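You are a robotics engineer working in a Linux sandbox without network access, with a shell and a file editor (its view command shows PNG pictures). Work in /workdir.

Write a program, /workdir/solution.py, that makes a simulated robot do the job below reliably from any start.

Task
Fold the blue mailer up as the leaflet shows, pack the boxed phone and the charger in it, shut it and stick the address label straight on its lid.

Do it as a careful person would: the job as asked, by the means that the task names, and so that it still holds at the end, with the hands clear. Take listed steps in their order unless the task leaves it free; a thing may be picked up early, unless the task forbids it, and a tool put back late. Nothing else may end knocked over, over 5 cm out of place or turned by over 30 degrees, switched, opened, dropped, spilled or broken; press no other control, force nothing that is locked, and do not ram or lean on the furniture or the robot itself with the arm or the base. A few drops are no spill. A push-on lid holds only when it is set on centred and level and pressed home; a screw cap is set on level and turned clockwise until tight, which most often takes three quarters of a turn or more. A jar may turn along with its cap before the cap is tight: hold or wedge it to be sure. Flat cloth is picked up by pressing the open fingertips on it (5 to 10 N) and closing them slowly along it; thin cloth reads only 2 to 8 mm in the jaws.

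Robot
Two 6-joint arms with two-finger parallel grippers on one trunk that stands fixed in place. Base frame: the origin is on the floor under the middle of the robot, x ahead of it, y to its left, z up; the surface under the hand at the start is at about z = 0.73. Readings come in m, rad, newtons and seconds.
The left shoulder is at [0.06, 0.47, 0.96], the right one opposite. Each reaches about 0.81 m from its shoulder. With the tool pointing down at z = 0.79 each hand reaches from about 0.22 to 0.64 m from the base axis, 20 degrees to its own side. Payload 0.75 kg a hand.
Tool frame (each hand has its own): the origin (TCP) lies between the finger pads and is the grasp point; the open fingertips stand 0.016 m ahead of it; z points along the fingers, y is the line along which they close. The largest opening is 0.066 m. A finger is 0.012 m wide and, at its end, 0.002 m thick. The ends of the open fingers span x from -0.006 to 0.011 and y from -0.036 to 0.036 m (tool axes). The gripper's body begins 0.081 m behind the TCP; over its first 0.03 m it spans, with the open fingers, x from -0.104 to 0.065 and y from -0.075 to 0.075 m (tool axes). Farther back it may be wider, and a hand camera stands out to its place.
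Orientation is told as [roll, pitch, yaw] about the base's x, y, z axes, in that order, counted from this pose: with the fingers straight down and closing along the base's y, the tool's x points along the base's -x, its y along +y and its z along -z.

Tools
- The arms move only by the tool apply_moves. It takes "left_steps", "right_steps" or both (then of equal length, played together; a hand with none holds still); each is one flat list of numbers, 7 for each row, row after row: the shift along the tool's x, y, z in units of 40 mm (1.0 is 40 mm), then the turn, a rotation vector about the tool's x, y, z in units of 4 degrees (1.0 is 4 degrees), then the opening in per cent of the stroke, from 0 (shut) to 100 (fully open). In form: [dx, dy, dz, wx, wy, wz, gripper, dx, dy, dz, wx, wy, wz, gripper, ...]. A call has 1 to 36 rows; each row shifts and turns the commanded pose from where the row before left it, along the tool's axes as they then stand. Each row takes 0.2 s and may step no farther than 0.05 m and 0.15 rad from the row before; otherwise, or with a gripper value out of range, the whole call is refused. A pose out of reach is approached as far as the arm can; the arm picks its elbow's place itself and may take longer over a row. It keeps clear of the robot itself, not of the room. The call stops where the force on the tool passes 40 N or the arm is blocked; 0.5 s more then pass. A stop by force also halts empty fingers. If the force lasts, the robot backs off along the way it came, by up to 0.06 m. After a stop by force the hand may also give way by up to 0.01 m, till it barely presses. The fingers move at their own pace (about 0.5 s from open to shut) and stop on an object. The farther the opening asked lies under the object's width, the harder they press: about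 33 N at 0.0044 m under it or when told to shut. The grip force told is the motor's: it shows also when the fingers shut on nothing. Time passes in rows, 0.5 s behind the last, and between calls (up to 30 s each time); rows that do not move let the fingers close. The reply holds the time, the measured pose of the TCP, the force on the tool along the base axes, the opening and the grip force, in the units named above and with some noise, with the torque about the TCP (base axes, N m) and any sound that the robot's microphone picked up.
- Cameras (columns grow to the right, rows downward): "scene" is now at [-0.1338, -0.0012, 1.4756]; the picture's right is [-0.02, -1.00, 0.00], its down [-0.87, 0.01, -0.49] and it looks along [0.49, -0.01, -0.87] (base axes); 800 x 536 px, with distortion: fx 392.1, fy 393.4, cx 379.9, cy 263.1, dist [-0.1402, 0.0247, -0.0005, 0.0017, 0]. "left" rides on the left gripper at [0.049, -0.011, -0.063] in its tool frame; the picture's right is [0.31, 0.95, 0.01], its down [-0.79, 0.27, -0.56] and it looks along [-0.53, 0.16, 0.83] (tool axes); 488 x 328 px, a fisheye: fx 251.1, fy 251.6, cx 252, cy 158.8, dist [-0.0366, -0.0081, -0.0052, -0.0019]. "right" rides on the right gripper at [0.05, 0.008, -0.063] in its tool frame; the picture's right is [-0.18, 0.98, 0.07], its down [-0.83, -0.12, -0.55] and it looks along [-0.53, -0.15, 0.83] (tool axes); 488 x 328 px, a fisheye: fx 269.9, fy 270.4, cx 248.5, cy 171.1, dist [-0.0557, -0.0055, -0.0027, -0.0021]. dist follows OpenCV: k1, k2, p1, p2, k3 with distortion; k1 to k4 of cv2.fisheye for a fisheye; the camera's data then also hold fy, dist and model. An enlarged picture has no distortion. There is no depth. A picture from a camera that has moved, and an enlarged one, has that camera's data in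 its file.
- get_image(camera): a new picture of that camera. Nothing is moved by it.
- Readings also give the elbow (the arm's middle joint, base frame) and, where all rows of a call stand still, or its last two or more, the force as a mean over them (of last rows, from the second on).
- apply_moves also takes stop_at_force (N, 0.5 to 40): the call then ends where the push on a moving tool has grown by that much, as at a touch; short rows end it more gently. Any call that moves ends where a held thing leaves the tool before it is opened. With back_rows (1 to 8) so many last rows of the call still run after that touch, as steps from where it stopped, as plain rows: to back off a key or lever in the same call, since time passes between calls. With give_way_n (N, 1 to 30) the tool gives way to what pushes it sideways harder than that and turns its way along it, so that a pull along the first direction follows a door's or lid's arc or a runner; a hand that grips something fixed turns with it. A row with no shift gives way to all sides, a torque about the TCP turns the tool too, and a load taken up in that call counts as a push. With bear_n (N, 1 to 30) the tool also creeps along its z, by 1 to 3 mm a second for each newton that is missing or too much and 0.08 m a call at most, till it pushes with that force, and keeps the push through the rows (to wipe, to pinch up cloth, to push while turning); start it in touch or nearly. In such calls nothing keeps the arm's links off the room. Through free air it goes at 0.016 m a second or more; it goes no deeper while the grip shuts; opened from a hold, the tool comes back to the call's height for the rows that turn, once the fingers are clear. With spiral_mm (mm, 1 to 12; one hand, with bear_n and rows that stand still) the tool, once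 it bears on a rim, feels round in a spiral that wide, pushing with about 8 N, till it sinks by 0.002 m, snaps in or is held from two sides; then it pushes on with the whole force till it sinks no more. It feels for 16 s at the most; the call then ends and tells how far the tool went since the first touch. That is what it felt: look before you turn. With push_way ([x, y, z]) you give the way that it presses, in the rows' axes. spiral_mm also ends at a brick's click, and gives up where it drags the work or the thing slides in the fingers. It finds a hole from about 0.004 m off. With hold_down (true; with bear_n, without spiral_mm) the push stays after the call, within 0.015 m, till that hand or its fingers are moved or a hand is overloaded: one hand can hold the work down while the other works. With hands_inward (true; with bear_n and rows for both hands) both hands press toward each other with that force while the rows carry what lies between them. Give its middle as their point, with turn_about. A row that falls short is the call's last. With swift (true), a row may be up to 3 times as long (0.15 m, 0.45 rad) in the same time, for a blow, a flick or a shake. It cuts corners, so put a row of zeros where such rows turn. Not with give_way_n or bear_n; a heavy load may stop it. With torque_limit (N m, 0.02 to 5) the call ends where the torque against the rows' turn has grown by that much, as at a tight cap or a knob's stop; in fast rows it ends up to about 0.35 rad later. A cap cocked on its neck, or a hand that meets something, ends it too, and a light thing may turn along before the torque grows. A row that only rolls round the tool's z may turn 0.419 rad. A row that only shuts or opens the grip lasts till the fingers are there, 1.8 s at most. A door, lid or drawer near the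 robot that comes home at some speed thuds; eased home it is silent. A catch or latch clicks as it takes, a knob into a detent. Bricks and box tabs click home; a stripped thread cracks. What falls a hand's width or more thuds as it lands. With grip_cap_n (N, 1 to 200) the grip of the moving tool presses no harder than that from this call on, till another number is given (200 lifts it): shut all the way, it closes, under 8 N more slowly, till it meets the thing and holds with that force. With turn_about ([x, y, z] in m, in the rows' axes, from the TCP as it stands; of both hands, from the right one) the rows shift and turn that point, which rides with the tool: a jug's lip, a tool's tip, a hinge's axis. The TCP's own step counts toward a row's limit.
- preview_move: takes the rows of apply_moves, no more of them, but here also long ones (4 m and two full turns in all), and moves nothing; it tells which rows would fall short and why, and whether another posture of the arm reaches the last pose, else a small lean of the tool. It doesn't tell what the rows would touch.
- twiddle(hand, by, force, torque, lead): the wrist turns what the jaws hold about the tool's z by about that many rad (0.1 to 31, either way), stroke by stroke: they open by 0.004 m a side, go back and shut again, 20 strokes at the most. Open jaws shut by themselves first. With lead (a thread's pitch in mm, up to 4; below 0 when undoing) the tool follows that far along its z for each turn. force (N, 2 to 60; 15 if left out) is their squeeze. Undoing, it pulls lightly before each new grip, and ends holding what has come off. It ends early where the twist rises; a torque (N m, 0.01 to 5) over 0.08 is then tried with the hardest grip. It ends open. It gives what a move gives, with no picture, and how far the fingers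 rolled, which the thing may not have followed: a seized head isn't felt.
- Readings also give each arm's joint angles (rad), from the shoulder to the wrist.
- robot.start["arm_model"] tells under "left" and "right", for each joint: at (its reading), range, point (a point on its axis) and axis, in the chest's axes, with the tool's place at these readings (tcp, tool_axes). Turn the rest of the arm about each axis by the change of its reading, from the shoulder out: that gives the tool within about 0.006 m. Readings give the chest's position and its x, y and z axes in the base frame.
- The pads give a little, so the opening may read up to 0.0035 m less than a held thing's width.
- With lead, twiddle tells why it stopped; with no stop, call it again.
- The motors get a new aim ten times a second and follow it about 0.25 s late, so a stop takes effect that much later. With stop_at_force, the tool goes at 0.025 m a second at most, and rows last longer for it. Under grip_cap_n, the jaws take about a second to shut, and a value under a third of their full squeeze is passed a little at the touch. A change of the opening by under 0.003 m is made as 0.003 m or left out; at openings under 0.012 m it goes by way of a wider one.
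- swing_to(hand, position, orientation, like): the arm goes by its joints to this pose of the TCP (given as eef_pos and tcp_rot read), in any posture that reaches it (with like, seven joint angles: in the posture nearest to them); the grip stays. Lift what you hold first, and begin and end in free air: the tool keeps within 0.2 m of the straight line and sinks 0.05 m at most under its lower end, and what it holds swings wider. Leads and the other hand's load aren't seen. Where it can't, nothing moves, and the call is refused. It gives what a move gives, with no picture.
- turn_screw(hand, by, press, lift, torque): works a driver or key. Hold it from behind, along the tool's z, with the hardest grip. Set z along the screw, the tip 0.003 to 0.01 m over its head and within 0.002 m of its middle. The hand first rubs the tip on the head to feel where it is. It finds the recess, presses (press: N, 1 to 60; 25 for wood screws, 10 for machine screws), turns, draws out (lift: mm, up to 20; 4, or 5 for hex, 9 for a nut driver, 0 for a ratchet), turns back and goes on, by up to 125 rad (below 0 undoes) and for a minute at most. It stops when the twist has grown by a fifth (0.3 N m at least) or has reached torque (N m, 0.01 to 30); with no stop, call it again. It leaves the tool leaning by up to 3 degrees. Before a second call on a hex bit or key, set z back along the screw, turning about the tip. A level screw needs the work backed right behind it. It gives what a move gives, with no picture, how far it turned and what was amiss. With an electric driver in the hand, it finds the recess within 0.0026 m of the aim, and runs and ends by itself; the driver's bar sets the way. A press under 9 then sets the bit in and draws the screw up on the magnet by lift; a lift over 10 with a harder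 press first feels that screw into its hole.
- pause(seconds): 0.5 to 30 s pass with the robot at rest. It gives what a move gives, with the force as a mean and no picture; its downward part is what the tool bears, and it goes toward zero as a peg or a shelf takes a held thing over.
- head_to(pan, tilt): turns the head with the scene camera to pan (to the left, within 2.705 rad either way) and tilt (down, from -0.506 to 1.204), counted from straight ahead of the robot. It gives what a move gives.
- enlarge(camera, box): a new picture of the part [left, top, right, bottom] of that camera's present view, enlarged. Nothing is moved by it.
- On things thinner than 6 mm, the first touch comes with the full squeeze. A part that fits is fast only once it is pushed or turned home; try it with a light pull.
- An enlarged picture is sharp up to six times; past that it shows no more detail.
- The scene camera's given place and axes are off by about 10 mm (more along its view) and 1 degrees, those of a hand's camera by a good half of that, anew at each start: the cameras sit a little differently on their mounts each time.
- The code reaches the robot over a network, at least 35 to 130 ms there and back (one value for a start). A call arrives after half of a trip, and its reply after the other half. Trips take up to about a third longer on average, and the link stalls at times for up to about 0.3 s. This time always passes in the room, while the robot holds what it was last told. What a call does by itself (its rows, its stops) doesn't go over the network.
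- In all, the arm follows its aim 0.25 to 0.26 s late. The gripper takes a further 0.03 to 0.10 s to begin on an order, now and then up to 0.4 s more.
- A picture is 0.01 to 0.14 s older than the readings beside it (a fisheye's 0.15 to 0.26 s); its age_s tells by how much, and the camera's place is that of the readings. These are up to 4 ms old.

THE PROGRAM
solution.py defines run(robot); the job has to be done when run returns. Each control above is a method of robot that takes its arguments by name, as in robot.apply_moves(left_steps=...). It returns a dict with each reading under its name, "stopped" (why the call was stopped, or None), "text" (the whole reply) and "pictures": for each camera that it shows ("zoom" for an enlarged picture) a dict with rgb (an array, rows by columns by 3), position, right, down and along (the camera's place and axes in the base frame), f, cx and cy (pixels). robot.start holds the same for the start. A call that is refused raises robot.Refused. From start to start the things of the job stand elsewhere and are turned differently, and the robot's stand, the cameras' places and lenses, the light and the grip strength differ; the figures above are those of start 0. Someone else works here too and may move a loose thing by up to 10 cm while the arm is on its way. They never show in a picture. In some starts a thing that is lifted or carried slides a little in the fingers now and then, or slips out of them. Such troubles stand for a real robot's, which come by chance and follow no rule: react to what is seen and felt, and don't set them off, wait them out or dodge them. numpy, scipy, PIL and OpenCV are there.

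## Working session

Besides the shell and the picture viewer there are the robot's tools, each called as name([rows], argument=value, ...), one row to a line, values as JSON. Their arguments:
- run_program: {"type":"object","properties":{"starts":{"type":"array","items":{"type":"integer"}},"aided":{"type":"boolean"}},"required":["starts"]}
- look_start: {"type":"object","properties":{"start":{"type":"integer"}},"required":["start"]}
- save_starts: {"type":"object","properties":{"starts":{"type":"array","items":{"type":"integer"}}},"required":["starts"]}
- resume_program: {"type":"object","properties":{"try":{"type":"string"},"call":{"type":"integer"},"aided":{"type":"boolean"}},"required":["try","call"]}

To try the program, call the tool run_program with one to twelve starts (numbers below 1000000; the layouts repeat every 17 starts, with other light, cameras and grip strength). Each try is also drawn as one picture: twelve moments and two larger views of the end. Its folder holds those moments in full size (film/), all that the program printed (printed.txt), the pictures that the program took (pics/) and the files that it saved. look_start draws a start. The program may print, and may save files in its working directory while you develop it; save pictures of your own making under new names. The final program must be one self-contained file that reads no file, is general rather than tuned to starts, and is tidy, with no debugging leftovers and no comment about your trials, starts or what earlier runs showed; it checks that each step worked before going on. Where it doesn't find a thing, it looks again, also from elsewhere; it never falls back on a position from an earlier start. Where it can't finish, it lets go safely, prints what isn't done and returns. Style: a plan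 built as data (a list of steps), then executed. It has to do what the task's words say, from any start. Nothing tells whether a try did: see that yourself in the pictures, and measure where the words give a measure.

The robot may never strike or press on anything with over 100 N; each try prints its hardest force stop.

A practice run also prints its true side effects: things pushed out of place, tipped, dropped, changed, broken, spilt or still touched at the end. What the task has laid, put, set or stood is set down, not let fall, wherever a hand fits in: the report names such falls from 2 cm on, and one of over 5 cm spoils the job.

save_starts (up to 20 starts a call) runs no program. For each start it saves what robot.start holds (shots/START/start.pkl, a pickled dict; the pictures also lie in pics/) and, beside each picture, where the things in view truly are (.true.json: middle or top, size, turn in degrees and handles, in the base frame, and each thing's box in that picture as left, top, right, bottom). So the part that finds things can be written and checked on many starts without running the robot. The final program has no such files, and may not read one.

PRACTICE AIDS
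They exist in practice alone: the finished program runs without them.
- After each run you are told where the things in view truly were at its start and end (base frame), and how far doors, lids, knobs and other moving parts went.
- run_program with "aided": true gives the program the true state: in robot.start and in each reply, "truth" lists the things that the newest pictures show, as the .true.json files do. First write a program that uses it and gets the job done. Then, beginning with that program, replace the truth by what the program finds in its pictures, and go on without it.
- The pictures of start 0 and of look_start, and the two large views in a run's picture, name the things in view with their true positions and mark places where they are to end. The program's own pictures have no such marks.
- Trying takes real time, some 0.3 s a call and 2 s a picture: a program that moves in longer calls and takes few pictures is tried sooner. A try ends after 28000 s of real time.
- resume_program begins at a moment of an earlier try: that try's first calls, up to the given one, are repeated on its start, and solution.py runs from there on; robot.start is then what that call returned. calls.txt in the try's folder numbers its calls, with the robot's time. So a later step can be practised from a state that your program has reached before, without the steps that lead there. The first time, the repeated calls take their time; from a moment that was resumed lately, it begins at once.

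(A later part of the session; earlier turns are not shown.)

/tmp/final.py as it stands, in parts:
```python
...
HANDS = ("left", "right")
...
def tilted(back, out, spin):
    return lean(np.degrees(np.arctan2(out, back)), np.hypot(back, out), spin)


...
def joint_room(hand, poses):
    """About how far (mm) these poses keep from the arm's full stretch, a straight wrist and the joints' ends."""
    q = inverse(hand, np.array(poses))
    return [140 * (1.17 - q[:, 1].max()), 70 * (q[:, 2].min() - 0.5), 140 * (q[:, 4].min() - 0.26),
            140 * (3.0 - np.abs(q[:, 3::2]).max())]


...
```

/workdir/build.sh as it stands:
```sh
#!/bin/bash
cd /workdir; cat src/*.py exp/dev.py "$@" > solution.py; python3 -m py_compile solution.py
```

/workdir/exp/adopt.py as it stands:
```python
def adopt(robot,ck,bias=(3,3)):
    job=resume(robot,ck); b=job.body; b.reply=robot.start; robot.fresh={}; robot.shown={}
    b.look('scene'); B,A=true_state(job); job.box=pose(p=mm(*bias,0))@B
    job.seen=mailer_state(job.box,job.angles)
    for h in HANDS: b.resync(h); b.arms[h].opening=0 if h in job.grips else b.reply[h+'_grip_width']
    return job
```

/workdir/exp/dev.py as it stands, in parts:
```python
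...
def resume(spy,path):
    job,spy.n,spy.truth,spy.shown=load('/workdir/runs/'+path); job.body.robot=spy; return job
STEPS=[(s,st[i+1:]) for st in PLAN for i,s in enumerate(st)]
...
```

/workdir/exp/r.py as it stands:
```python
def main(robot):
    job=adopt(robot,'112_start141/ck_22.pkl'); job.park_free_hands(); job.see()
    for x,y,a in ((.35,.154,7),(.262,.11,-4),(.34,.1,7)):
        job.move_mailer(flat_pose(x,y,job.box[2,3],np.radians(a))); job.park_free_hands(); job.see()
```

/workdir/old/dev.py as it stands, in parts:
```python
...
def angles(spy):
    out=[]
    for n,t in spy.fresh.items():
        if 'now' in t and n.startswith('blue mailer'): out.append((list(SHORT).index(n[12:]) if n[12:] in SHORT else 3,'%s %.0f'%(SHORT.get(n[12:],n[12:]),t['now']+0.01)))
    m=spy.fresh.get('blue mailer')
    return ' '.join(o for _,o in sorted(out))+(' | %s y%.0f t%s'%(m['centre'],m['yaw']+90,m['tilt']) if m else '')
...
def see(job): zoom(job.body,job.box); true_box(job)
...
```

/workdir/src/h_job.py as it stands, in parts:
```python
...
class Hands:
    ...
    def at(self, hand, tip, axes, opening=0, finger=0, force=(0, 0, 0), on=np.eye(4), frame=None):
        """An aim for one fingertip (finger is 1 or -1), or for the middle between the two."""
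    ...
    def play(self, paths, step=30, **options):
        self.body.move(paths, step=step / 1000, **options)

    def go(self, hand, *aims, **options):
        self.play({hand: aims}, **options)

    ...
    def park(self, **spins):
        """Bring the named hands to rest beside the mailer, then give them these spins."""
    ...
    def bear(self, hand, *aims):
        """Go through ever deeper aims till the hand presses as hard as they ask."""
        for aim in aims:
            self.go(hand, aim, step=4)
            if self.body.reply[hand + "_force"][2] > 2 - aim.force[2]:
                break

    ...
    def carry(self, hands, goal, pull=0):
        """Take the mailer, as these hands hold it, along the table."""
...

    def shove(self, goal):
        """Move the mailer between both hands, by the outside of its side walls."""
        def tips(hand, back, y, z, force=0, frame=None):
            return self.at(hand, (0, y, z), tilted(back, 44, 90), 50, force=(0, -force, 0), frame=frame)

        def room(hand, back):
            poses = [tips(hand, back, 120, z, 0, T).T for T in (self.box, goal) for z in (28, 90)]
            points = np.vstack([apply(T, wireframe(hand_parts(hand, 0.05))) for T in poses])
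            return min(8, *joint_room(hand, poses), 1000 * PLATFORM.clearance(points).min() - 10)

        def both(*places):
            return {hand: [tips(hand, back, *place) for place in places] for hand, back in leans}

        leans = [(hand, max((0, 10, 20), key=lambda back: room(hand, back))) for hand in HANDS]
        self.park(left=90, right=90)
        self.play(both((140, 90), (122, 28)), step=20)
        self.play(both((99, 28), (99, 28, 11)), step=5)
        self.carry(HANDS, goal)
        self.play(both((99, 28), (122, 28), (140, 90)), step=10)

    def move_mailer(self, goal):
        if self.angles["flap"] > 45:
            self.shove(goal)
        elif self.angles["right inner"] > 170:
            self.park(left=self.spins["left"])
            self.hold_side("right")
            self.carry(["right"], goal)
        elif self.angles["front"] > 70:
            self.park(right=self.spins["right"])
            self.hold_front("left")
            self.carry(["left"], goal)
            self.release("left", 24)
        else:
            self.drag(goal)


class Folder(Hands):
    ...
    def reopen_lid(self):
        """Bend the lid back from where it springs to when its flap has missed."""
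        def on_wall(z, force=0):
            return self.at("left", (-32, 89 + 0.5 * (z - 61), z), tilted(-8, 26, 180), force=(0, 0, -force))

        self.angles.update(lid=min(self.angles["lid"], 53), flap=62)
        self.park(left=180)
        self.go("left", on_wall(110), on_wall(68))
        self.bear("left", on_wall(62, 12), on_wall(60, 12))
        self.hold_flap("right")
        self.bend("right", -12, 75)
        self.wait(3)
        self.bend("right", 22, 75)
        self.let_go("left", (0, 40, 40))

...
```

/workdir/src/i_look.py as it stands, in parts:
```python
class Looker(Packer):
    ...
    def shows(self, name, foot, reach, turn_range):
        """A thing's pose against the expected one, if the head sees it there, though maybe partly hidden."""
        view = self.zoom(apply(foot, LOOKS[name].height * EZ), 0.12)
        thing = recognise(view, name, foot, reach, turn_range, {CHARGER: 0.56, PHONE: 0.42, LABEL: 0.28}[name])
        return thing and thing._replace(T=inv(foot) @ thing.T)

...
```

resume_program(try="111_start141", call=461, aided=true)

```text
start 141: the program ran to its end; ended at 1317 s after 26 calls; force stops 0; side effects: none; picture: runs/116_start141/film.png
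truly, at the start (base frame, m): blue mailer middle [0.294, 0.073, 0.732], turned -123.0 degrees; boxed phone middle [0.418, 0.439, 0.739], turned -101.0 degrees; blue mailer inside top [0.297, 0.071, 0.734], turned -123.0 degrees; charger middle [0.267, 0.32, 0.739], turned 128.0 degrees; address label middle [0.428, -0.215, 0.806], turned -114.0 degrees; blue mailer right back ear middle [0.3, -0.065, 0.732], turned to 0.0 degrees (shut 90.0, open 0.0); blue mailer right lid wing middle [0.373, -0.101, 0.732], turned to 0.0 degrees (shut 90.0, open 0.0); blue mailer back wall middle [0.362, 0.029, 0.732], turned to -0.0 degrees (shut 90.0, open 0.0); blue mailer lid middle [0.429, -0.014, 0.732], turned to -0.0 degrees (shut 90.0, open 0.0); blue mailer right outer wall middle [0.227, -0.031, 0.732], turned to -0.0 degrees (shut 90.0, open 0.0); blue mailer right wall top middle [0.21, -0.059, 0.732], turned to -0.0 degrees (shut 90.0, open 0.0); blue mailer tuck flap middle [0.493, -0.055, 0.732], turned to -0.0 degrees (shut 90.0, open 0.0); blue mailer left inner wall middle [0.395, 0.231, 0.732], turned to -0.0 degrees (shut 90.0, open 0.0); blue mailer right inner wall middle [0.192, -0.086, 0.732], turned to -0.0 degrees (shut 90.0, open 0.0); blue mailer left wall top middle [0.378, 0.204, 0.732], turned to -0.0 degrees (shut 90.0, open 0.0); blue mailer left lid wing middle [0.485, 0.073, 0.732], turned to 0.0 degrees (shut 90.0, open 0.0)
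truly, at the end (base frame, m): blue mailer middle [0.267, 0.088, 0.732], turned -84.0 degrees; address label middle [0.428, -0.215, 0.806], turned -114.0 degrees; blue mailer left wall top middle [0.259, 0.178, 0.791], turned to 88.0 degrees (shut 90.0, open 0.0); blue mailer right wall top middle [0.276, -0.001, 0.791], turned to 93.9 degrees (shut 90.0, open 0.0); blue mailer left lid wing middle [0.256, 0.169, 0.783], turned to 93.1 degrees (shut 90.0, open 0.0); blue mailer right lid wing middle [0.272, 0.006, 0.783], turned to 88.6 degrees (shut 90.0, open 0.0); blue mailer left outer wall middle [0.258, 0.182, 0.762], turned to 89.5 degrees (shut 90.0, open 0.0); blue mailer right outer wall middle [0.277, -0.005, 0.762], turned to 89.6 degrees (shut 90.0, open 0.0); blue mailer left inner wall middle [0.259, 0.174, 0.763], turned to 91.3 degrees (shut 90.0, open 0.0); blue mailer right inner wall middle [0.276, 0.003, 0.762], turned to 85.4 degrees (shut 90.0, open 0.0); blue mailer right front ear middle [0.247, -0.004, 0.76], turned to 90.0 degrees (shut 90.0, open 0.0); label feeder middle [0.469, -0.233, 0.768], turned -114.0 degrees; blue mailer lid middle [0.27, 0.089, 0.804], turned to 74.1 degrees (shut 90.0, open 0.0); blue mailer back wall middle [0.318, 0.093, 0.762], turned to 90.8 degrees (shut 90.0, open 0.0); blue mailer tuck flap middle [0.221, 0.084, 0.791], turned to 101.4 degrees (shut 90.0, open 0.0); blue mailer front wall middle [0.216, 0.083, 0.761], turned to 89.3 degrees (shut 90.0, open 0.0)
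truly, parts that move: blue mailer right back ear turns from 90 (shut) to 0 (open) degrees: 0 at the start, 0 to 0 on the way, 0 at the end; blue mailer right lid wing turns from 90 (shut) to 0 (open) degrees: 0 at the start, 0 to 89 on the way, 88.6 at the end; blue mailer back wall turns from 90 (shut) to 0 (open) degrees: -0 at the start, -0 to 91.1 on the way, 90.8 at the end; blue mailer lid turns from 90 (shut) to 0 (open) degrees: -0 at the start, -0 to 76 on the way, 74.1 at the end; blue mailer right outer wall turns from 90 (shut) to 0 (open) degrees: -0 at the start, -0 to 90.4 on the way, 89.6 at the end; blue mailer right wall top turns from 90 (shut) to 0 (open) degrees: -0 at the start, -0 to 94.7 on the way, 93.9 at the end; blue mailer tuck flap turns from 90 (shut) to 0 (open) degrees: -0 at the start, -0 to 101.4 on the way, 101.4 at the end; blue mailer left inner wall turns from 90 (shut) to 0 (open) degrees: -0 at the start, -0 to 91.3 on the way, 91.3 at the end
```

```bash
cd /workdir && cat runs/116_start141/out.txt | cut -c1-200
```

```text
#433 SEE t1266 m0.003 box(272 183 y10.8) err(1 0 0.7) L93/76 T90/101 |  F89 B91 L76 T101 lfe89 lo90 lt88 li91 lw93 rfe90 ro90 rt95 ri85 rw89 box(271 183 732 y10 t0) lab(428 -215 806 y-24 t0)
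#434 park |
#435 shove L[0 122 27] e[0 0 -1] F[-3 1 2] g48.6 R[1 -124 27] e[1 -2 -1] F[-2 -3 2] g49.0 |
#436 shove L[0 98 30] e[0 -1 2] F[-1 15 -3] g48.3 R[-1 -98 31] e[-1 1 3] F[1 -12 -3] g48.6 | box(271 179 732 y9 t0)
#437 carry L[78 52 31] e[1 -3 3] F[-4 9 2] g48.6 R[59 -136 32] e[-5 6 4] F[-5 -9 2] g49.0 | lfe91 box(272 148 732 y3 t0)
#438 shove L[-1 140 91] e[-1 0 1] F[4 -1 -4] g48.6 R[1 -142 90] e[1 -2 0] F[4 3 -3] g49.0 |
#439 park | feed(469 -233 768 y-114 t0)
#440 SEE t1284 m0.000 box(274 150 y3.7) err(2 2 0.7) L93/75 T90/101 | 
#441 SEE t1284 m0.000 box(274 150 y3.6) err(2 2 0.7) L93/75 T90/101 | 
#442 park |
#443 shove L[0 121 28] e[0 -1 0] F[-3 2 2] g48.6 R[1 -124 29] e[1 -2 1] F[-2 -3 1] g49.3 |
#444 shove L[-1 99 28] e[-1 0 0] F[-2 16 -5] g48.3 R[5 -100 29] e[5 -1 1] F[0 -15 -3] g49.0 |
#445 carry L[2 59 29] e[3 0 1] F[-1 14 2] g48.6 R[-29 -138 25] e[-2 -1 -3] F[1 -6 -5] g49.0 | rfe91 box(268 107 732 y-6 t0)
#446 shove L[-1 140 89] e[-1 0 -1] F[4 -2 -3] g48.6 R[1 -141 90] e[1 -1 0] F[2 3 -3] g49.3 |
#447 park |
#448 SEE t1301 m0.000 box(270 110 y-5.4) err(2 3 0.7) L93/75 T90/101 | 
#449 shove L[1 123 26] e[1 1 -2] F[-3 1 3] g48.6 R[3 -123 27] e[3 -1 -1] F[-1 -3 2] g48.6 |
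#450 shove L[2 98 29] e[2 -1 1] F[0 12 -3] g48.6 R[0 -98 30] e[0 1 2] F[0 -12 -2] g48.3 |
#451 carry L[44 89 28] e[-5 -5 0] F[-4 8 2] g48.6 R[91 -95 34] e[0 4 6] F[-3 -8 2] g48.6 | L74 box(267 89 732 y5 t0)
#452 shove L[-2 140 89] e[-2 0 -1] F[4 -2 -3] g48.6 R[-1 -142 90] e[-1 -2 0] F[4 2 -4] g48.6 |
#453 park |
#454 SEE t1315 m0.000 box(270 91 y6.3) err(3 3 0.4) L93/74 | 
#455 SEE t1315 m0.000 box(270 91 y6.3) err(2 2 0.4) L93/74 | 
```

```bash
cd /workdir && python3 - <<'EOF'
import re
p='/workdir/src/h_job.py'; s=open(p).read()
a=s.index('    def shove(self, goal):'); b=s.index('    def move_mailer(self, goal):')
s=s[:a]+'''    def on_wall(self, hand, z, force=0):
        return self.at(hand, (-32, 89 + 0.5 * (z - 61), z), tilted(-8, 26, 180), force=(0, 0, -force))

    def shove(self, goal):
        """Move the mailer by pressing on the tops of its side walls, beside the lid."""
        def both(*places):
            return {hand: [self.on_wall(hand, *place) for place in places] for hand in HANDS}

        self.park(left=180, right=180)
        self.play(both((110, 0), (68, 0)))
        self.play(both((62, 0), (60, 14)), step=4)
        self.carry(HANDS, goal, 7.5)
        self.play(both((62, 0), (110, 0)), step=10)

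'''+s[b:]
s=s.replace('''        def on_wall(z, force=0):
            return self.at("left", (-32, 89 + 0.5 * (z - 61), z), tilted(-8, 26, 180), force=(0, 0, -force))

''','').replace('''self.go("left", on_wall(110), on_wall(68))
        self.bear("left", on_wall(62, 12), on_wall(60, 12))''','''self.go("left", self.on_wall("left", 110), self.on_wall("left", 68))
        self.bear("left", self.on_wall("left", 62, 12), self.on_wall("left", 60, 12))''')
open(p,'w').write(s)
EOF
./build.sh exp/truth.py exp/adopt.py exp/r.py
```

```text
(no output)
```

resume_program(try="111_start141", call=461, aided=true)

```text
start 141: the program ran to its end; ended at 1267 s after 4 calls; force stops 0; side effects: none; picture: runs/117_start141/film.png
truly, at the start (base frame, m): blue mailer middle [0.294, 0.073, 0.732], turned -123.0 degrees; boxed phone middle [0.418, 0.439, 0.739], turned -101.0 degrees; blue mailer inside top [0.297, 0.071, 0.734], turned -123.0 degrees; charger middle [0.267, 0.32, 0.739], turned 128.0 degrees; address label middle [0.428, -0.215, 0.806], turned -114.0 degrees; blue mailer right back ear middle [0.3, -0.065, 0.732], turned to 0.0 degrees (shut 90.0, open 0.0); blue mailer right lid wing middle [0.373, -0.101, 0.732], turned to 0.0 degrees (shut 90.0, open 0.0); blue mailer back wall middle [0.362, 0.029, 0.732], turned to -0.0 degrees (shut 90.0, open 0.0); blue mailer lid middle [0.429, -0.014, 0.732], turned to -0.0 degrees (shut 90.0, open 0.0); blue mailer right outer wall middle [0.227, -0.031, 0.732], turned to -0.0 degrees (shut 90.0, open 0.0); blue mailer right wall top middle [0.21, -0.059, 0.732], turned to -0.0 degrees (shut 90.0, open 0.0); blue mailer tuck flap middle [0.493, -0.055, 0.732], turned to -0.0 degrees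 (shut 90.0, open 0.0); blue mailer left inner wall middle [0.395, 0.231, 0.732], turned to -0.0 degrees (shut 90.0, open 0.0); blue mailer right inner wall middle [0.192, -0.086, 0.732], turned to -0.0 degrees (shut 90.0, open 0.0); blue mailer left wall top middle [0.378, 0.204, 0.732], turned to -0.0 degrees (shut 90.0, open 0.0); blue mailer left lid wing middle [0.485, 0.073, 0.732], turned to 0.0 degrees (shut 90.0, open 0.0)
truly, at the end (base frame, m): blue mailer middle [0.271, 0.183, 0.732], turned -80.0 degrees; address label middle [0.428, -0.215, 0.806], turned -114.0 degrees; blue mailer left wall top middle [0.255, 0.272, 0.791], turned to 88.2 degrees (shut 90.0, open 0.0); blue mailer right wall top middle [0.287, 0.094, 0.791], turned to 94.7 degrees (shut 90.0, open 0.0); blue mailer right lid wing middle [0.282, 0.101, 0.781], turned to 88.6 degrees (shut 90.0, open 0.0); blue mailer left lid wing middle [0.254, 0.262, 0.781], turned to 93.2 degrees (shut 90.0, open 0.0); blue mailer left outer wall middle [0.255, 0.275, 0.762], turned to 89.5 degrees (shut 90.0, open 0.0); blue mailer right outer wall middle [0.288, 0.091, 0.762], turned to 89.6 degrees (shut 90.0, open 0.0); blue mailer right front ear middle [0.258, 0.089, 0.76], turned to 89.5 degrees (shut 90.0, open 0.0); blue mailer left front ear middle [0.227, 0.266, 0.76], turned to 89.4 degrees (shut 90.0, open 0.0); blue mailer left inner wall middle [0.256, 0.268, 0.763], turned to 91.1 degrees (shut 90.0, open 0.0); blue mailer right inner wall middle [0.286, 0.098, 0.762], turned to 84.6 degrees (shut 90.0, open 0.0); blue mailer lid middle [0.273, 0.183, 0.802], turned to 76.0 degrees (shut 90.0, open 0.0); blue mailer tuck flap middle [0.224, 0.174, 0.787], turned to 100.6 degrees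 (shut 90.0, open 0.0); blue mailer front wall middle [0.22, 0.174, 0.761], turned to 89.3 degrees (shut 90.0, open 0.0); blue mailer back wall middle [0.321, 0.192, 0.762], turned to 91.1 degrees (shut 90.0, open 0.0)
truly, parts that move: blue mailer right back ear turns from 90 (shut) to 0 (open) degrees: 0 at the start, 0 to 0 on the way, 0 at the end; blue mailer right lid wing turns from 90 (shut) to 0 (open) degrees: 0 at the start, 0 to 88.6 on the way, 88.6 at the end; blue mailer back wall turns from 90 (shut) to 0 (open) degrees: -0 at the start, -0 to 91.1 on the way, 91.1 at the end; blue mailer lid turns from 90 (shut) to 0 (open) degrees: -0 at the start, -0 to 76 on the way, 76 at the end; blue mailer right outer wall turns from 90 (shut) to 0 (open) degrees: -0 at the start, -0 to 89.6 on the way, 89.6 at the end; blue mailer right wall top turns from 90 (shut) to 0 (open) degrees: -0 at the start, -0 to 94.7 on the way, 94.7 at the end; blue mailer tuck flap turns from 90 (shut) to 0 (open) degrees: -0 at the start, -0 to 100.6 on the way, 100.6 at the end; blue mailer left inner wall turns from 90 (shut) to 0 (open) degrees: -0 at the start, -0 to 91.1 on the way, 91.1 at the end
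```

```bash
cd /workdir && cat runs/117_start141/out.txt | cut -c1-200
```

```text
#433 SEE t1266 m0.003 box(272 183 y10.8) err(1 0 0.7) L93/76 T90/101 |  F89 B91 L76 T101 lfe89 lo90 lt88 li91 lw93 rfe90 ro90 rt95 ri85 rw89 box(271 183 732 y10 t0) lab(428 -215 806 y-24 t0)
#433 shove L[-16 219 134] e[16 126 66] F[4 -2 -1] g21.1 R[-19 -213 135] e[13 -121 67] F[5 5 -1] g21.1 |
Traceback (most recent call last):
  File "solution.py", line 2270, in run
    try: main(Spy(robot))
         ~~~~^^^^^^^^^^^^
  File "solution.py", line 2314, in main
    job.move_mailer(flat_pose(x,y,job.box[2,3],np.radians(a))); job.park_free_hands(); job.see()
    ~~~~~~~~~~~~~~~^^^^^^^^^^^^^^^^^^^^^^^^^^^^^^^^^^^^^^^^^^^
  File "solution.py", line 1231, in move_mailer
    self.shove(goal)
    ~~~~~~~~~~^^^^^^
  File "solution.py", line 1224, in shove
    self.play(both((110, 0), (68, 0)))
    ~~~~~~~~~^^^^^^^^^^^^^^^^^^^^^^^^^
  File "solution.py", line 2240, in _trace
    _play(self,paths,step,**o)
    ~~~~~^^^^^^^^^^^^^^^^^^^^^
  File "solution.py", line 1033, in play
    self.body.move(paths, step=step / 1000, **options)
    ~~~~~~~~~~~~~~^^^^^^^^^^^^^^^^^^^^^^^^^^^^^^^^^^^^
  File "solution.py", line 360, in move
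    raise Trouble(f"the {hand} hand can't reach {np.round(aim.T[:3, 3], 3)}")
<run_path>.Trouble: the left hand can't reach [0.2 0.3 0.8]
```

```bash
cd /workdir && python3 - <<'EOF'
p='/workdir/src/h_job.py'; s=open(p).read()
a=s.index('    def on_wall(self'); b=s.index('    def move_mailer(self, goal):')
s=s[:a]+'''    def on_wall(self, hand, z, force=0, axes=tilted(-8, 26, 180), frame=None):
        return self.at(hand, (-32, 89 + 0.5 * (z - 61), z), axes, force=(0, 0, -force), frame=frame)

    def shove(self, goal):
        """Move the mailer by pressing on the tops of its side walls, beside the lid."""
        def room(hand, axes):
            poses = [self.on_wall(hand, z, 0, axes, T).T for T in (self.box, goal) for z in (60, 110)]
            return min(15, *joint_room(hand, poses))

        def both(*places):
            return {hand: [self.on_wall(hand, *place, axes) for place in places] for hand, axes in leans}

        choices = [tilted(back, 19, 180) for back in (-8, 0, 8, 16)]
        leans = [(hand, max(choices, key=lambda axes: room(hand, axes))) for hand in HANDS]
        self.park(left=180, right=180)
        self.play(both((110, 0), (68, 0)))
        self.play(both((62, 0), (60, 14)), step=4)
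        self.carry(HANDS, goal, 7.5)
        self.play(both((62, 0), (110, 0)), step=10)

'''+s[b:]
open(p,'w').write(s)
EOF
./build.sh exp/truth.py exp/adopt.py exp/r.py
```

```text
(no output)
```

resume_program(try="111_start141", call=461, aided=true)

```text
start 141: the program ran to its end; ended at 1272 s after 6 calls; force stops 1, the hardest at 48 N; side effects: post box right roll is still touched; post box left roll is still touched; picture: runs/118_start141/film.png
truly, at the start (base frame, m): blue mailer middle [0.294, 0.073, 0.732], turned -123.0 degrees; boxed phone middle [0.418, 0.439, 0.739], turned -101.0 degrees; blue mailer inside top [0.297, 0.071, 0.734], turned -123.0 degrees; charger middle [0.267, 0.32, 0.739], turned 128.0 degrees; address label middle [0.428, -0.215, 0.806], turned -114.0 degrees; blue mailer right back ear middle [0.3, -0.065, 0.732], turned to 0.0 degrees (shut 90.0, open 0.0); blue mailer right lid wing middle [0.373, -0.101, 0.732], turned to 0.0 degrees (shut 90.0, open 0.0); blue mailer back wall middle [0.362, 0.029, 0.732], turned to -0.0 degrees (shut 90.0, open 0.0); blue mailer lid middle [0.429, -0.014, 0.732], turned to -0.0 degrees (shut 90.0, open 0.0); blue mailer right outer wall middle [0.227, -0.031, 0.732], turned to -0.0 degrees (shut 90.0, open 0.0); blue mailer right wall top middle [0.21, -0.059, 0.732], turned to -0.0 degrees (shut 90.0, open 0.0); blue mailer tuck flap middle [0.493, -0.055, 0.732], turned to -0.0 degrees (shut 90.0, open 0.0); blue mailer left inner wall middle [0.395, 0.231, 0.732], turned to -0.0 degrees (shut 90.0, open 0.0); blue mailer right inner wall middle [0.192, -0.086, 0.732], turned to -0.0 degrees (shut 90.0, open 0.0); blue mailer left wall top middle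 [0.378, 0.204, 0.732], turned to -0.0 degrees (shut 90.0, open 0.0); blue mailer left lid wing middle [0.485, 0.073, 0.732], turned to 0.0 degrees (shut 90.0, open 0.0)
truly, at the end (base frame, m): blue mailer middle [0.271, 0.182, 0.732], turned -80.0 degrees; boxed phone middle [0.273, 0.18, 0.742], turned -81.0 degrees; address label middle [0.428, -0.215, 0.806], turned -114.0 degrees; blue mailer left wall top middle [0.256, 0.271, 0.791], turned to 94.5 degrees (shut 90.0, open 0.0); blue mailer left lid wing middle [0.254, 0.26, 0.782], turned to 96.1 degrees (shut 90.0, open 0.0); blue mailer right wall top middle [0.287, 0.094, 0.791], turned to 94.2 degrees (shut 90.0, open 0.0); blue mailer right lid wing middle [0.282, 0.101, 0.782], turned to 88.9 degrees (shut 90.0, open 0.0); blue mailer right front ear middle [0.258, 0.089, 0.76], turned to 89.9 degrees (shut 90.0, open 0.0); blue mailer left outer wall middle [0.255, 0.274, 0.762], turned to 89.9 degrees (shut 90.0, open 0.0); blue mailer left inner wall middle [0.256, 0.267, 0.762], turned to 84.8 degrees (shut 90.0, open 0.0); blue mailer right outer wall middle [0.288, 0.091, 0.762], turned to 90.4 degrees (shut 90.0, open 0.0); blue mailer right inner wall middle [0.286, 0.098, 0.762], turned to 85.1 degrees (shut 90.0, open 0.0); blue mailer tuck flap middle [0.224, 0.174, 0.788], turned to 100.8 degrees (shut 90.0, open 0.0); blue mailer lid middle [0.273, 0.183, 0.803], turned to 75.4 degrees (shut 90.0, open 0.0); blue mailer front wall middle [0.22, 0.173, 0.761], turned to 89.3 degrees (shut 90.0, open 0.0); blue mailer back wall middle [0.322, 0.191, 0.762], turned to 91.0 degrees (shut 90.0, open 0.0)
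truly, parts that move: blue mailer right back ear turns from 90 (shut) to 0 (open) degrees: 0 at the start, 0 to 0 on the way, 0 at the end; blue mailer right lid wing turns from 90 (shut) to 0 (open) degrees: 0 at the start, 0 to 88.9 on the way, 88.9 at the end; blue mailer back wall turns from 90 (shut) to 0 (open) degrees: -0 at the start, -0 to 91.1 on the way, 91 at the end; blue mailer lid turns from 90 (shut) to 0 (open) degrees: -0 at the start, -0 to 76 on the way, 75.4 at the end; blue mailer right outer wall turns from 90 (shut) to 0 (open) degrees: -0 at the start, -0 to 90.4 on the way, 90.4 at the end; blue mailer right wall top turns from 90 (shut) to 0 (open) degrees: -0 at the start, -0 to 94.7 on the way, 94.2 at the end; blue mailer tuck flap turns from 90 (shut) to 0 (open) degrees: -0 at the start, -0 to 100.8 on the way, 100.8 at the end; blue mailer left inner wall turns from 90 (shut) to 0 (open) degrees: -0 at the start, -0 to 91.1 on the way, 84.8 at the end
```

```bash
cd /workdir && cat runs/118_start141/out.txt | cut -c1-200 | head -40
```

```text
#433 SEE t1266 m0.003 box(272 183 y10.8) err(1 0 0.6) L93/76 T90/101 |  F89 B91 L76 T101 lfe89 lo90 lt88 li91 lw93 rfe90 ro90 rt95 ri85 rw89 box(271 183 732 y10 t0) lab(428 -215 806 y-24 t0)
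#434 shove L[-31 93 66] e[1 1 -2] F[-2 3 2] g0.0 R[-31 -93 68] e[1 0 0] F[-2 -5 0] g0.0 |
   STOP 435 stopped in row 5 (left hand): the force on the tool passed its limit at 48 N (the readings are from after the stop); the commanded pose is now the measured one
#435 shove L[-31 87 63] e[1 -1 3] F[0 1 3] g0.0 R[-32 -91 62] e[0 -2 2] F[-1 0 5] g0.0 | lt95 li85 lw97
Traceback (most recent call last):
  File "solution.py", line 2276, in run
    try: main(Spy(robot))
         ~~~~^^^^^^^^^^^^
  File "solution.py", line 2320, in main
    job.move_mailer(flat_pose(x,y,job.box[2,3],np.radians(a))); job.park_free_hands(); job.see()
    ~~~~~~~~~~~~~~~^^^^^^^^^^^^^^^^^^^^^^^^^^^^^^^^^^^^^^^^^^^
  File "solution.py", line 1237, in move_mailer
    self.shove(goal)
    ~~~~~~~~~~^^^^^^
  File "solution.py", line 1231, in shove
    self.play(both((62, 0), (60, 14)), step=4)
    ~~~~~~~~~^^^^^^^^^^^^^^^^^^^^^^^^^^^^^^^^^
  File "solution.py", line 2246, in _trace
    _play(self,paths,step,**o)
    ~~~~~^^^^^^^^^^^^^^^^^^^^^
  File "solution.py", line 1033, in play
    self.body.move(paths, step=step / 1000, **options)
    ~~~~~~~~~~~~~~^^^^^^^^^^^^^^^^^^^^^^^^^^^^^^^^^^^^
  File "solution.py", line 385, in move
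    raise Trouble(stopped.split(";")[0])
<run_path>.Trouble: stopped in row 5 (left hand): the force on the tool passed its limit at 48 N (the readings are from after the stop)
```

```bash
cd /workdir && ./ed <<'EOF'
sub('h','''        self.play(both((110, 0), (68, 0)))
        self.play(both((62, 0), (60, 14)), step=4)
        self.carry(HANDS, goal, 7.5)
        self.play(both((62, 0), (110, 0)), step=10)
''','''        for hand, axes in leans:
            self.hold_wall_top(hand, axes)
        self.carry(HANDS, goal, 7.5)
        self.play({hand: [self.on_wall(hand, z, axes) for z in (64, 110)] for hand, axes in leans}, step=10)
''')
sub('h','''        def both(*places):
            return {hand: [self.on_wall(hand, *place, axes) for place in places] for hand, axes in leans}

''','')
sub('h','''    def on_wall(self, hand, z, force=0, axes=tilted(-8, 26, 180), frame=None):
        return self.at(hand, (-32, 89 + 0.5 * (z - 61), z), axes, force=(0, 0, -force), frame=frame)
''','''    def on_wall(self, hand, z, axes, force=0, frame=None):
        return self.at(hand, (-32, 89 + 0.5 * (z - 62), z), axes, force=(0, 0, -force), frame=frame)

    def hold_wall_top(self, hand, axes):
        self.go(hand, self.on_wall(hand, 110, axes), self.on_wall(hand, 69, axes))
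        self.bear(hand, *[self.on_wall(hand, z, axes, 11) for z in (65, 63.5, 62, 60.5)])
''')
sub('h','self.on_wall(hand, z, 0, axes, T).T','self.on_wall(hand, z, axes, 0, T).T')
sub('h','''self.go("left", self.on_wall("left", 110), self.on_wall("left", 68))
        self.bear("left", self.on_wall("left", 62, 12), self.on_wall("left", 60, 12))''','''self.hold_wall_top("left", tilted(-8, 26, 180))''')
EOF
./build.sh exp/truth.py exp/adopt.py exp/r.py
```

```text
(no output)
```

resume_program(try="111_start141", call=461, aided=true)

```text
start 141: the program ran to its end; ended at 1326 s after 42 calls; force stops 0; side effects: none; picture: runs/119_start141/film.png
truly, at the start (base frame, m): blue mailer middle [0.294, 0.073, 0.732], turned -123.0 degrees; boxed phone middle [0.418, 0.439, 0.739], turned -101.0 degrees; blue mailer inside top [0.297, 0.071, 0.734], turned -123.0 degrees; charger middle [0.267, 0.32, 0.739], turned 128.0 degrees; address label middle [0.428, -0.215, 0.806], turned -114.0 degrees; blue mailer right back ear middle [0.3, -0.065, 0.732], turned to 0.0 degrees (shut 90.0, open 0.0); blue mailer right lid wing middle [0.373, -0.101, 0.732], turned to 0.0 degrees (shut 90.0, open 0.0); blue mailer back wall middle [0.362, 0.029, 0.732], turned to -0.0 degrees (shut 90.0, open 0.0); blue mailer lid middle [0.429, -0.014, 0.732], turned to -0.0 degrees (shut 90.0, open 0.0); blue mailer right outer wall middle [0.227, -0.031, 0.732], turned to -0.0 degrees (shut 90.0, open 0.0); blue mailer right wall top middle [0.21, -0.059, 0.732], turned to -0.0 degrees (shut 90.0, open 0.0); blue mailer tuck flap middle [0.493, -0.055, 0.732], turned to -0.0 degrees (shut 90.0, open 0.0); blue mailer left inner wall middle [0.395,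 0.231, 0.732], turned to -0.0 degrees (shut 90.0, open 0.0); blue mailer right inner wall middle [0.192, -0.086, 0.732], turned to -0.0 degrees (shut 90.0, open 0.0); blue mailer left wall top middle [0.378, 0.204, 0.732], turned to -0.0 degrees (shut 90.0, open 0.0); blue mailer left lid wing middle [0.485, 0.073, 0.732], turned to 0.0 degrees (shut 90.0, open 0.0)
truly, at the end (base frame, m): blue mailer middle [0.336, 0.096, 0.732], turned -82.0 degrees; boxed phone middle [0.337, 0.092, 0.742], turned -85.0 degrees; address label middle [0.428, -0.215, 0.806], turned -114.0 degrees; blue mailer right wall top middle [0.347, 0.007, 0.791], turned to 93.2 degrees (shut 90.0, open 0.0); blue mailer left wall top middle [0.324, 0.186, 0.791], turned to 89.3 degrees (shut 90.0, open 0.0); blue mailer right lid wing middle [0.344, 0.014, 0.787], turned to 88.5 degrees (shut 90.0, open 0.0); blue mailer left lid wing middle [0.322, 0.176, 0.788], turned to 93.2 degrees (shut 90.0, open 0.0); blue mailer right outer wall middle [0.348, 0.004, 0.762], turned to 89.6 degrees (shut 90.0, open 0.0); blue mailer left outer wall middle [0.323, 0.189, 0.762], turned to 89.5 degrees (shut 90.0, open 0.0); blue mailer right front ear middle [0.318, 0.003, 0.76], turned to 90.0 degrees (shut 90.0, open 0.0); blue mailer right inner wall middle [0.347, 0.011, 0.762], turned to 86.1 degrees (shut 90.0, open 0.0); blue mailer left front ear middle [0.295, 0.182, 0.76], turned to 89.5 degrees (shut 90.0, open 0.0); blue mailer left inner wall middle [0.324, 0.182, 0.763], turned to 90.0 degrees (shut 90.0, open 0.0); label feeder middle [0.469, -0.233, 0.768], turned -114.0 degrees; blue mailer lid middle [0.34, 0.097, 0.808], turned to 71.0 degrees (shut 90.0, open 0.0); blue mailer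 tuck flap middle [0.29, 0.09, 0.798], turned to 101.9 degrees (shut 90.0, open 0.0)
truly, parts that move: blue mailer right back ear turns from 90 (shut) to 0 (open) degrees: 0 at the start, 0 to 0 on the way, 0 at the end; blue mailer right lid wing turns from 90 (shut) to 0 (open) degrees: 0 at the start, 0 to 88.9 on the way, 88.5 at the end; blue mailer back wall turns from 90 (shut) to 0 (open) degrees: -0 at the start, -0 to 91.1 on the way, 89.7 at the end; blue mailer lid turns from 90 (shut) to 0 (open) degrees: -0 at the start, -0 to 76 on the way, 71 at the end; blue mailer right outer wall turns from 90 (shut) to 0 (open) degrees: -0 at the start, -0 to 90.4 on the way, 89.6 at the end; blue mailer right wall top turns from 90 (shut) to 0 (open) degrees: -0 at the start, -0 to 94.7 on the way, 93.2 at the end; blue mailer tuck flap turns from 90 (shut) to 0 (open) degrees: -0 at the start, -0 to 101.9 on the way, 101.9 at the end; blue mailer left inner wall turns from 90 (shut) to 0 (open) degrees: -0 at the start, -0 to 91.1 on the way, 90 at the end
```

```bash
cd /workdir && cat runs/119_start141/out.txt | cut -c1-200 | head -50
```

```text
#433 SEE t1266 m0.003 box(272 183 y10.8) err(1 0 0.7) L93/76 T90/101 |  F89 B91 L76 T101 lfe89 lo90 lt88 li91 lw93 rfe90 ro90 rt95 ri85 rw89 box(271 183 732 y10 t0) lab(428 -215 806 y-24 t0)
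#434 hold_wall_top L[-31 93 68] e[1 1 -1] F[-2 3 2] g0.0 |
#435 bear L[-32 92 63] e[0 2 -2] F[1 2 11] g0.0 |
#436 bear L[-32 91 63] e[0 2 0] F[-2 5 15] g0.0 |
#437 hold_wall_top R[-31 -94 69] e[1 -1 0] F[-3 -5 1] g0.0 |
#438 bear R[-35 -100 47] e[-3 -9 -18] F[-2 -3 1] g0.0 |
#439 bear R[-36 -100 42] e[-4 -11 -21] F[-2 -7 1] g0.0 |
#440 bear R[-36 -98 42] e[-4 -9 -20] F[-2 -4 1] g0.0 |
#441 bear R[-36 -98 39] e[-4 -9 -22] F[-2 -5 2] g0.0 |
#442 carry L[44 51 61] e[-1 3 -2] F[1 0 8] g0.0 R[27 -139 41] e[-6 -10 -20] F[-5 -5 1] g0.0 | B90 L74 lw97 box(308 155 732 y2 t0)
#443 shove L[-34 114 110] e[-2 1 0] F[4 -3 -3] g0.0 R[-33 -114 110] e[-1 -1 0] F[3 5 -2] g0.0 | L72 lw93
#444 park | feed(469 -233 768 y-114 t0)
#445 SEE t1285 m0.005 box(310 157 y3.5) err(2 2 0.8) L93/72 T90/102 | 
#446 SEE t1285 m0.004 box(310 157 y3.5) err(2 2 0.7) L93/72 T90/102 | 
#447 park |
#448 hold_wall_top L[-31 94 70] e[1 1 1] F[-2 2 2] g0.0 |
#449 bear L[-34 93 61] e[-2 2 -4] F[0 1 6] g0.0 |
#450 bear L[-34 93 61] e[-2 3 -2] F[0 1 8] g0.0 |
#451 bear L[-34 92 61] e[-2 3 -1] F[-1 4 13] g0.0 |
#452 hold_wall_top R[-31 -95 70] e[1 -3 1] F[-3 -4 1] g0.0 |
#453 bear R[-36 -101 45] e[-4 -11 -20] F[-3 -4 1] g0.0 |
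#454 bear R[-36 -100 44] e[-4 -10 -20] F[-2 -6 1] g0.0 |
#455 bear R[-35 -98 43] e[-3 -9 -19] F[-2 -5 2] g0.0 |
#456 bear R[-36 -98 41] e[-4 -10 -19] F[-2 -5 2] g0.0 |
#457 carry L[-73 50 62] e[-3 1 0] F[-6 2 16] g0.0 R[-99 -139 38] e[-5 -11 -22] F[1 2 -3] g0.0 | lfe91 box(266 109 732 y0 t0)
#458 shove L[-33 115 109] e[-1 2 -1] F[4 -4 -2] g0.0 R[-33 -114 110] e[-1 -1 0] F[1 4 -2] g0.0 | box(267 114 732 y-1 t0)
#459 park |
#460 SEE t1307 m0.000 box(270 116 y-0.5) err(3 2 0.4) L93/71 T90/102 | 
#461 park |
#462 hold_wall_top L[-32 93 70] e[0 0 1] F[-3 3 1] g0.0 |
#463 bear L[-35 93 62] e[-3 2 -3] F[0 -1 4] g0.0 |
#464 bear L[-35 93 62] e[-3 3 -2] F[1 2 4] g0.0 |
#465 bear L[-35 92 61] e[-3 3 -1] F[-4 8 13] g0.0 |
#466 hold_wall_top R[-33 -92 70] e[-1 0 1] F[-2 -4 2] g0.0 |
#467 bear R[-33 -92 62] e[-1 -2 -3] F[-3 -7 13] g0.0 |
#468 carry L[27 72 60] e[0 3 -2] F[4 -1 10] g0.0 R[54 -116 61] e[3 -6 -4] F[2 -3 12] g0.0 | lfe89 box(337 96 732 y8 t0)
#469 shove L[-35 116 109] e[-3 3 -1] F[3 -4 -3] g0.0 R[-35 -113 112] e[-3 0 2] F[4 5 -2] g0.0 | rt93 ri86
#470 park |
#471 SEE t1325 m0.000 box(338 99 y8.2) err(2 3 0.5) L78/71 T-30/102 | 
```

```bash
cd /workdir && ./ed <<'EOF'
sub('h','(-32, 89 + 0.5 * (z - 62), z)','(-32, np.interp(z, [69, 110], [86, 110]), z)')
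sub('h','for z in (64, 110)] for hand, axes in leans}','for z in (64, 69, 110)] for hand, axes in leans}')
sub('i','''        self.wide = self.other_blue = self.clutter = self.seen = self.label_when_shut = None
''','''        self.wide = self.other_blue = self.clutter = self.seen = self.label_when_shut = None
        self.flap_is_in = False
''')
sub('i','''        known = {"flap": 0} if self.angles["flap"] == 0 else {}
''','''        known = {"flap": 0} if self.angles["flap"] == 0 else {"flap": 90} if self.flap_is_in else {}
''')
sub('i','''        if shows.mean() > 0.6 and self.angles["lid"] > 62:
            return True
        self.angles.update(flap=68)
        self.see("lid")
        return False
''','''        self.flap_is_in = shows.mean() > 0.6 and self.angles["lid"] > 62
        if not self.flap_is_in:
            self.angles.update(flap=68)
            self.see("lid")
        return self.flap_is_in
''')
EOF
sed -i 's/job.body.robot=spy; return job/job.body.robot=spy; job.__dict__.setdefault("flap_is_in",job.angles["lid"]>62); return job/' exp/dev.py
./build.sh exp/truth.py exp/adopt.py exp/r.py
```

```text
(no output)
```

resume_program(try="111_start141", call=461, aided=true)

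```text
start 141: the program ran to its end; ended at 1323 s after 38 calls; force stops 0; side effects: none; picture: runs/120_start141/film.png
truly, at the start (base frame, m): blue mailer middle [0.294, 0.073, 0.732], turned -123.0 degrees; boxed phone middle [0.418, 0.439, 0.739], turned -101.0 degrees; blue mailer inside top [0.297, 0.071, 0.734], turned -123.0 degrees; charger middle [0.267, 0.32, 0.739], turned 128.0 degrees; address label middle [0.428, -0.215, 0.806], turned -114.0 degrees; blue mailer right back ear middle [0.3, -0.065, 0.732], turned to 0.0 degrees (shut 90.0, open 0.0); blue mailer right lid wing middle [0.373, -0.101, 0.732], turned to 0.0 degrees (shut 90.0, open 0.0); blue mailer back wall middle [0.362, 0.029, 0.732], turned to -0.0 degrees (shut 90.0, open 0.0); blue mailer lid middle [0.429, -0.014, 0.732], turned to -0.0 degrees (shut 90.0, open 0.0); blue mailer right outer wall middle [0.227, -0.031, 0.732], turned to -0.0 degrees (shut 90.0, open 0.0); blue mailer right wall top middle [0.21, -0.059, 0.732], turned to -0.0 degrees (shut 90.0, open 0.0); blue mailer tuck flap middle [0.493, -0.055, 0.732], turned to -0.0 degrees (shut 90.0, open 0.0); blue mailer left inner wall middle [0.395, 0.231, 0.732], turned to -0.0 degrees (shut 90.0, open 0.0); blue mailer right inner wall middle [0.192, -0.086, 0.732], turned to -0.0 degrees (shut 90.0, open 0.0); blue mailer left wall top middle [0.378, 0.204, 0.732], turned to -0.0 degrees (shut 90.0, open 0.0); blue mailer left lid wing middle [0.485, 0.073, 0.732], turned to 0.0 degrees (shut 90.0, open 0.0)
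truly, at the end (base frame, m): blue mailer middle [0.339, 0.1, 0.732], turned -83.0 degrees; boxed phone middle [0.318, 0.094, 0.742], turned -83.0 degrees; charger middle [0.327, 0.089, 0.759], turned 98.0 degrees; address label middle [0.428, -0.215, 0.806], turned -114.0 degrees; blue mailer left wall top middle [0.328, 0.189, 0.791], turned to 94.1 degrees (shut 90.0, open 0.0); blue mailer right wall top middle [0.35, 0.01, 0.791], turned to 94.9 degrees (shut 90.0, open 0.0); blue mailer left lid wing middle [0.326, 0.18, 0.787], turned to 93.4 degrees (shut 90.0, open 0.0); blue mailer right lid wing middle [0.347, 0.018, 0.787], turned to 88.5 degrees (shut 90.0, open 0.0); blue mailer left outer wall middle [0.327, 0.193, 0.762], turned to 89.5 degrees (shut 90.0, open 0.0); blue mailer left front ear middle [0.299, 0.186, 0.76], turned to 89.4 degrees (shut 90.0, open 0.0); blue mailer right outer wall middle [0.35, 0.007, 0.762], turned to 89.5 degrees (shut 90.0, open 0.0); blue mailer left inner wall middle [0.328, 0.186, 0.762], turned to 85.2 degrees (shut 90.0, open 0.0); blue mailer right front ear middle [0.321, 0.007, 0.76], turned to 89.4 degrees (shut 90.0, open 0.0); blue mailer right inner wall middle [0.35, 0.014, 0.762], turned to 84.4 degrees (shut 90.0, open 0.0); label feeder middle [0.469, -0.233, 0.768], turned -114.0 degrees; blue mailer lid middle [0.343, 0.1, 0.807], turned to 71.6 degrees (shut 90.0, open 0.0)
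truly, parts that move: blue mailer right back ear turns from 90 (shut) to 0 (open) degrees: 0 at the start, 0 to 0 on the way, 0 at the end; blue mailer right lid wing turns from 90 (shut) to 0 (open) degrees: 0 at the start, 0 to 89 on the way, 88.5 at the end; blue mailer back wall turns from 90 (shut) to 0 (open) degrees: -0 at the start, -0 to 91.1 on the way, 89.7 at the end; blue mailer lid turns from 90 (shut) to 0 (open) degrees: -0 at the start, -0 to 76.7 on the way, 71.6 at the end; blue mailer right outer wall turns from 90 (shut) to 0 (open) degrees: -0 at the start, -0 to 90.4 on the way, 89.5 at the end; blue mailer right wall top turns from 90 (shut) to 0 (open) degrees: -0 at the start, -0 to 94.9 on the way, 94.9 at the end; blue mailer tuck flap turns from 90 (shut) to 0 (open) degrees: -0 at the start, -0 to 101.7 on the way, 101.7 at the end; blue mailer left inner wall turns from 90 (shut) to 0 (open) degrees: -0 at the start, -0 to 91.1 on the way, 85.2 at the end
```

```bash
cd /workdir && cat runs/120_start141/out.txt | grep -v "park\|shove" | cut -c1-170 | head -50
```

```text
#433 SEE t1266 m0.003 box(272 183 y10.7) err(1 0 0.6) L93/76 T90/101 |  F89 B91 L76 T101 lfe89 lo90 lt88 li91 lw93 rfe90 ro90 rt95 ri85 rw89 box(271 183 732 y10 t0) lab(4
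#434 hold_wall_top L[-31 86 69] e[1 0 0] F[-2 4 3] g0.0 |
#435 bear L[-33 87 63] e[-1 1 -2] F[1 0 9] g0.0 |
#436 bear L[-33 86 62] e[-1 0 -1] F[-1 0 12] g0.0 | lt94 li86
#437 bear L[-33 86 62] e[-1 0 0] F[0 4 23] g0.0 | lfe91
#438 hold_wall_top R[-32 -88 69] e[0 -2 0] F[-3 -5 1] g0.0 |
#439 bear R[-32 -89 63] e[0 -3 -2] F[0 -2 14] g0.0 |
#440 carry L[44 47 62] e[0 3 0] F[-1 2 17] g0.0 R[39 -132 62] e[6 -5 -3] F[6 2 15] g0.0 | box(348 154 732 y10 t0)
#443 SEE t1284 m0.000 box(349 158 y10.6) err(1 4 0.4) L93/74 T90/102 | 
#445 hold_wall_top L[-32 86 70] e[0 0 1] F[-3 3 2] g0.0 |
#446 bear L[-35 88 62] e[-3 2 -3] F[3 -1 7] g0.0 |
#447 bear L[-35 88 62] e[-3 2 -2] F[0 1 12] g0.0 |
#448 bear L[-35 87 62] e[-3 1 0] F[-1 5 16] g0.0 |
#449 hold_wall_top R[-31 -87 69] e[1 -1 0] F[-3 -5 2] g0.0 |
#450 bear R[-33 -87 62] e[-1 -1 -3] F[-1 -1 12] g0.0 |
#451 bear R[-32 -87 62] e[0 -1 -1] F[0 -2 16] g0.0 |
#452 carry L[-106 66 59] e[-3 6 -3] F[-2 2 1] g0.0 R[-151 -115 43] e[-5 -9 -20] F[0 0 -4] g0.0 | L77 lfe90 box(340 125 732 y7 t0)
#455 SEE t1304 m0.000 box(342 128 y7.8) err(2 3 0.8) L93/76 T90/100 | 
#456 SEE t1304 m0.000 box(342 129 y7.9) err(2 4 0.9) L86/76 T90/100 | 
#458 hold_wall_top L[-30 86 68] e[2 0 -1] F[-2 3 1] g0.0 |
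#459 bear L[-33 88 62] e[-1 2 -3] F[1 0 8] g0.0 |
#460 bear L[-33 87 62] e[-1 1 -2] F[-1 1 13] g0.0 |
#461 bear L[-33 87 62] e[-1 1 0] F[0 4 19] g0.0 |
#462 hold_wall_top R[-32 -86 69] e[0 0 0] F[-2 -4 0] g0.0 | lfe91
#463 bear R[-33 -87 62] e[-1 -1 -3] F[0 1 16] g0.0 |
#464 carry L[-38 59 60] e[-2 0 -2] F[2 -6 13] g0.0 R[-37 -113 63] e[2 1 -2] F[4 3 4] g0.0 | lfe89 lw101 box(339 99 732 y7 t0)
#467 SEE t1323 m0.000 box(341 104 y7.7) err(3 4 0.6) L84/72 T90/102 | 
```

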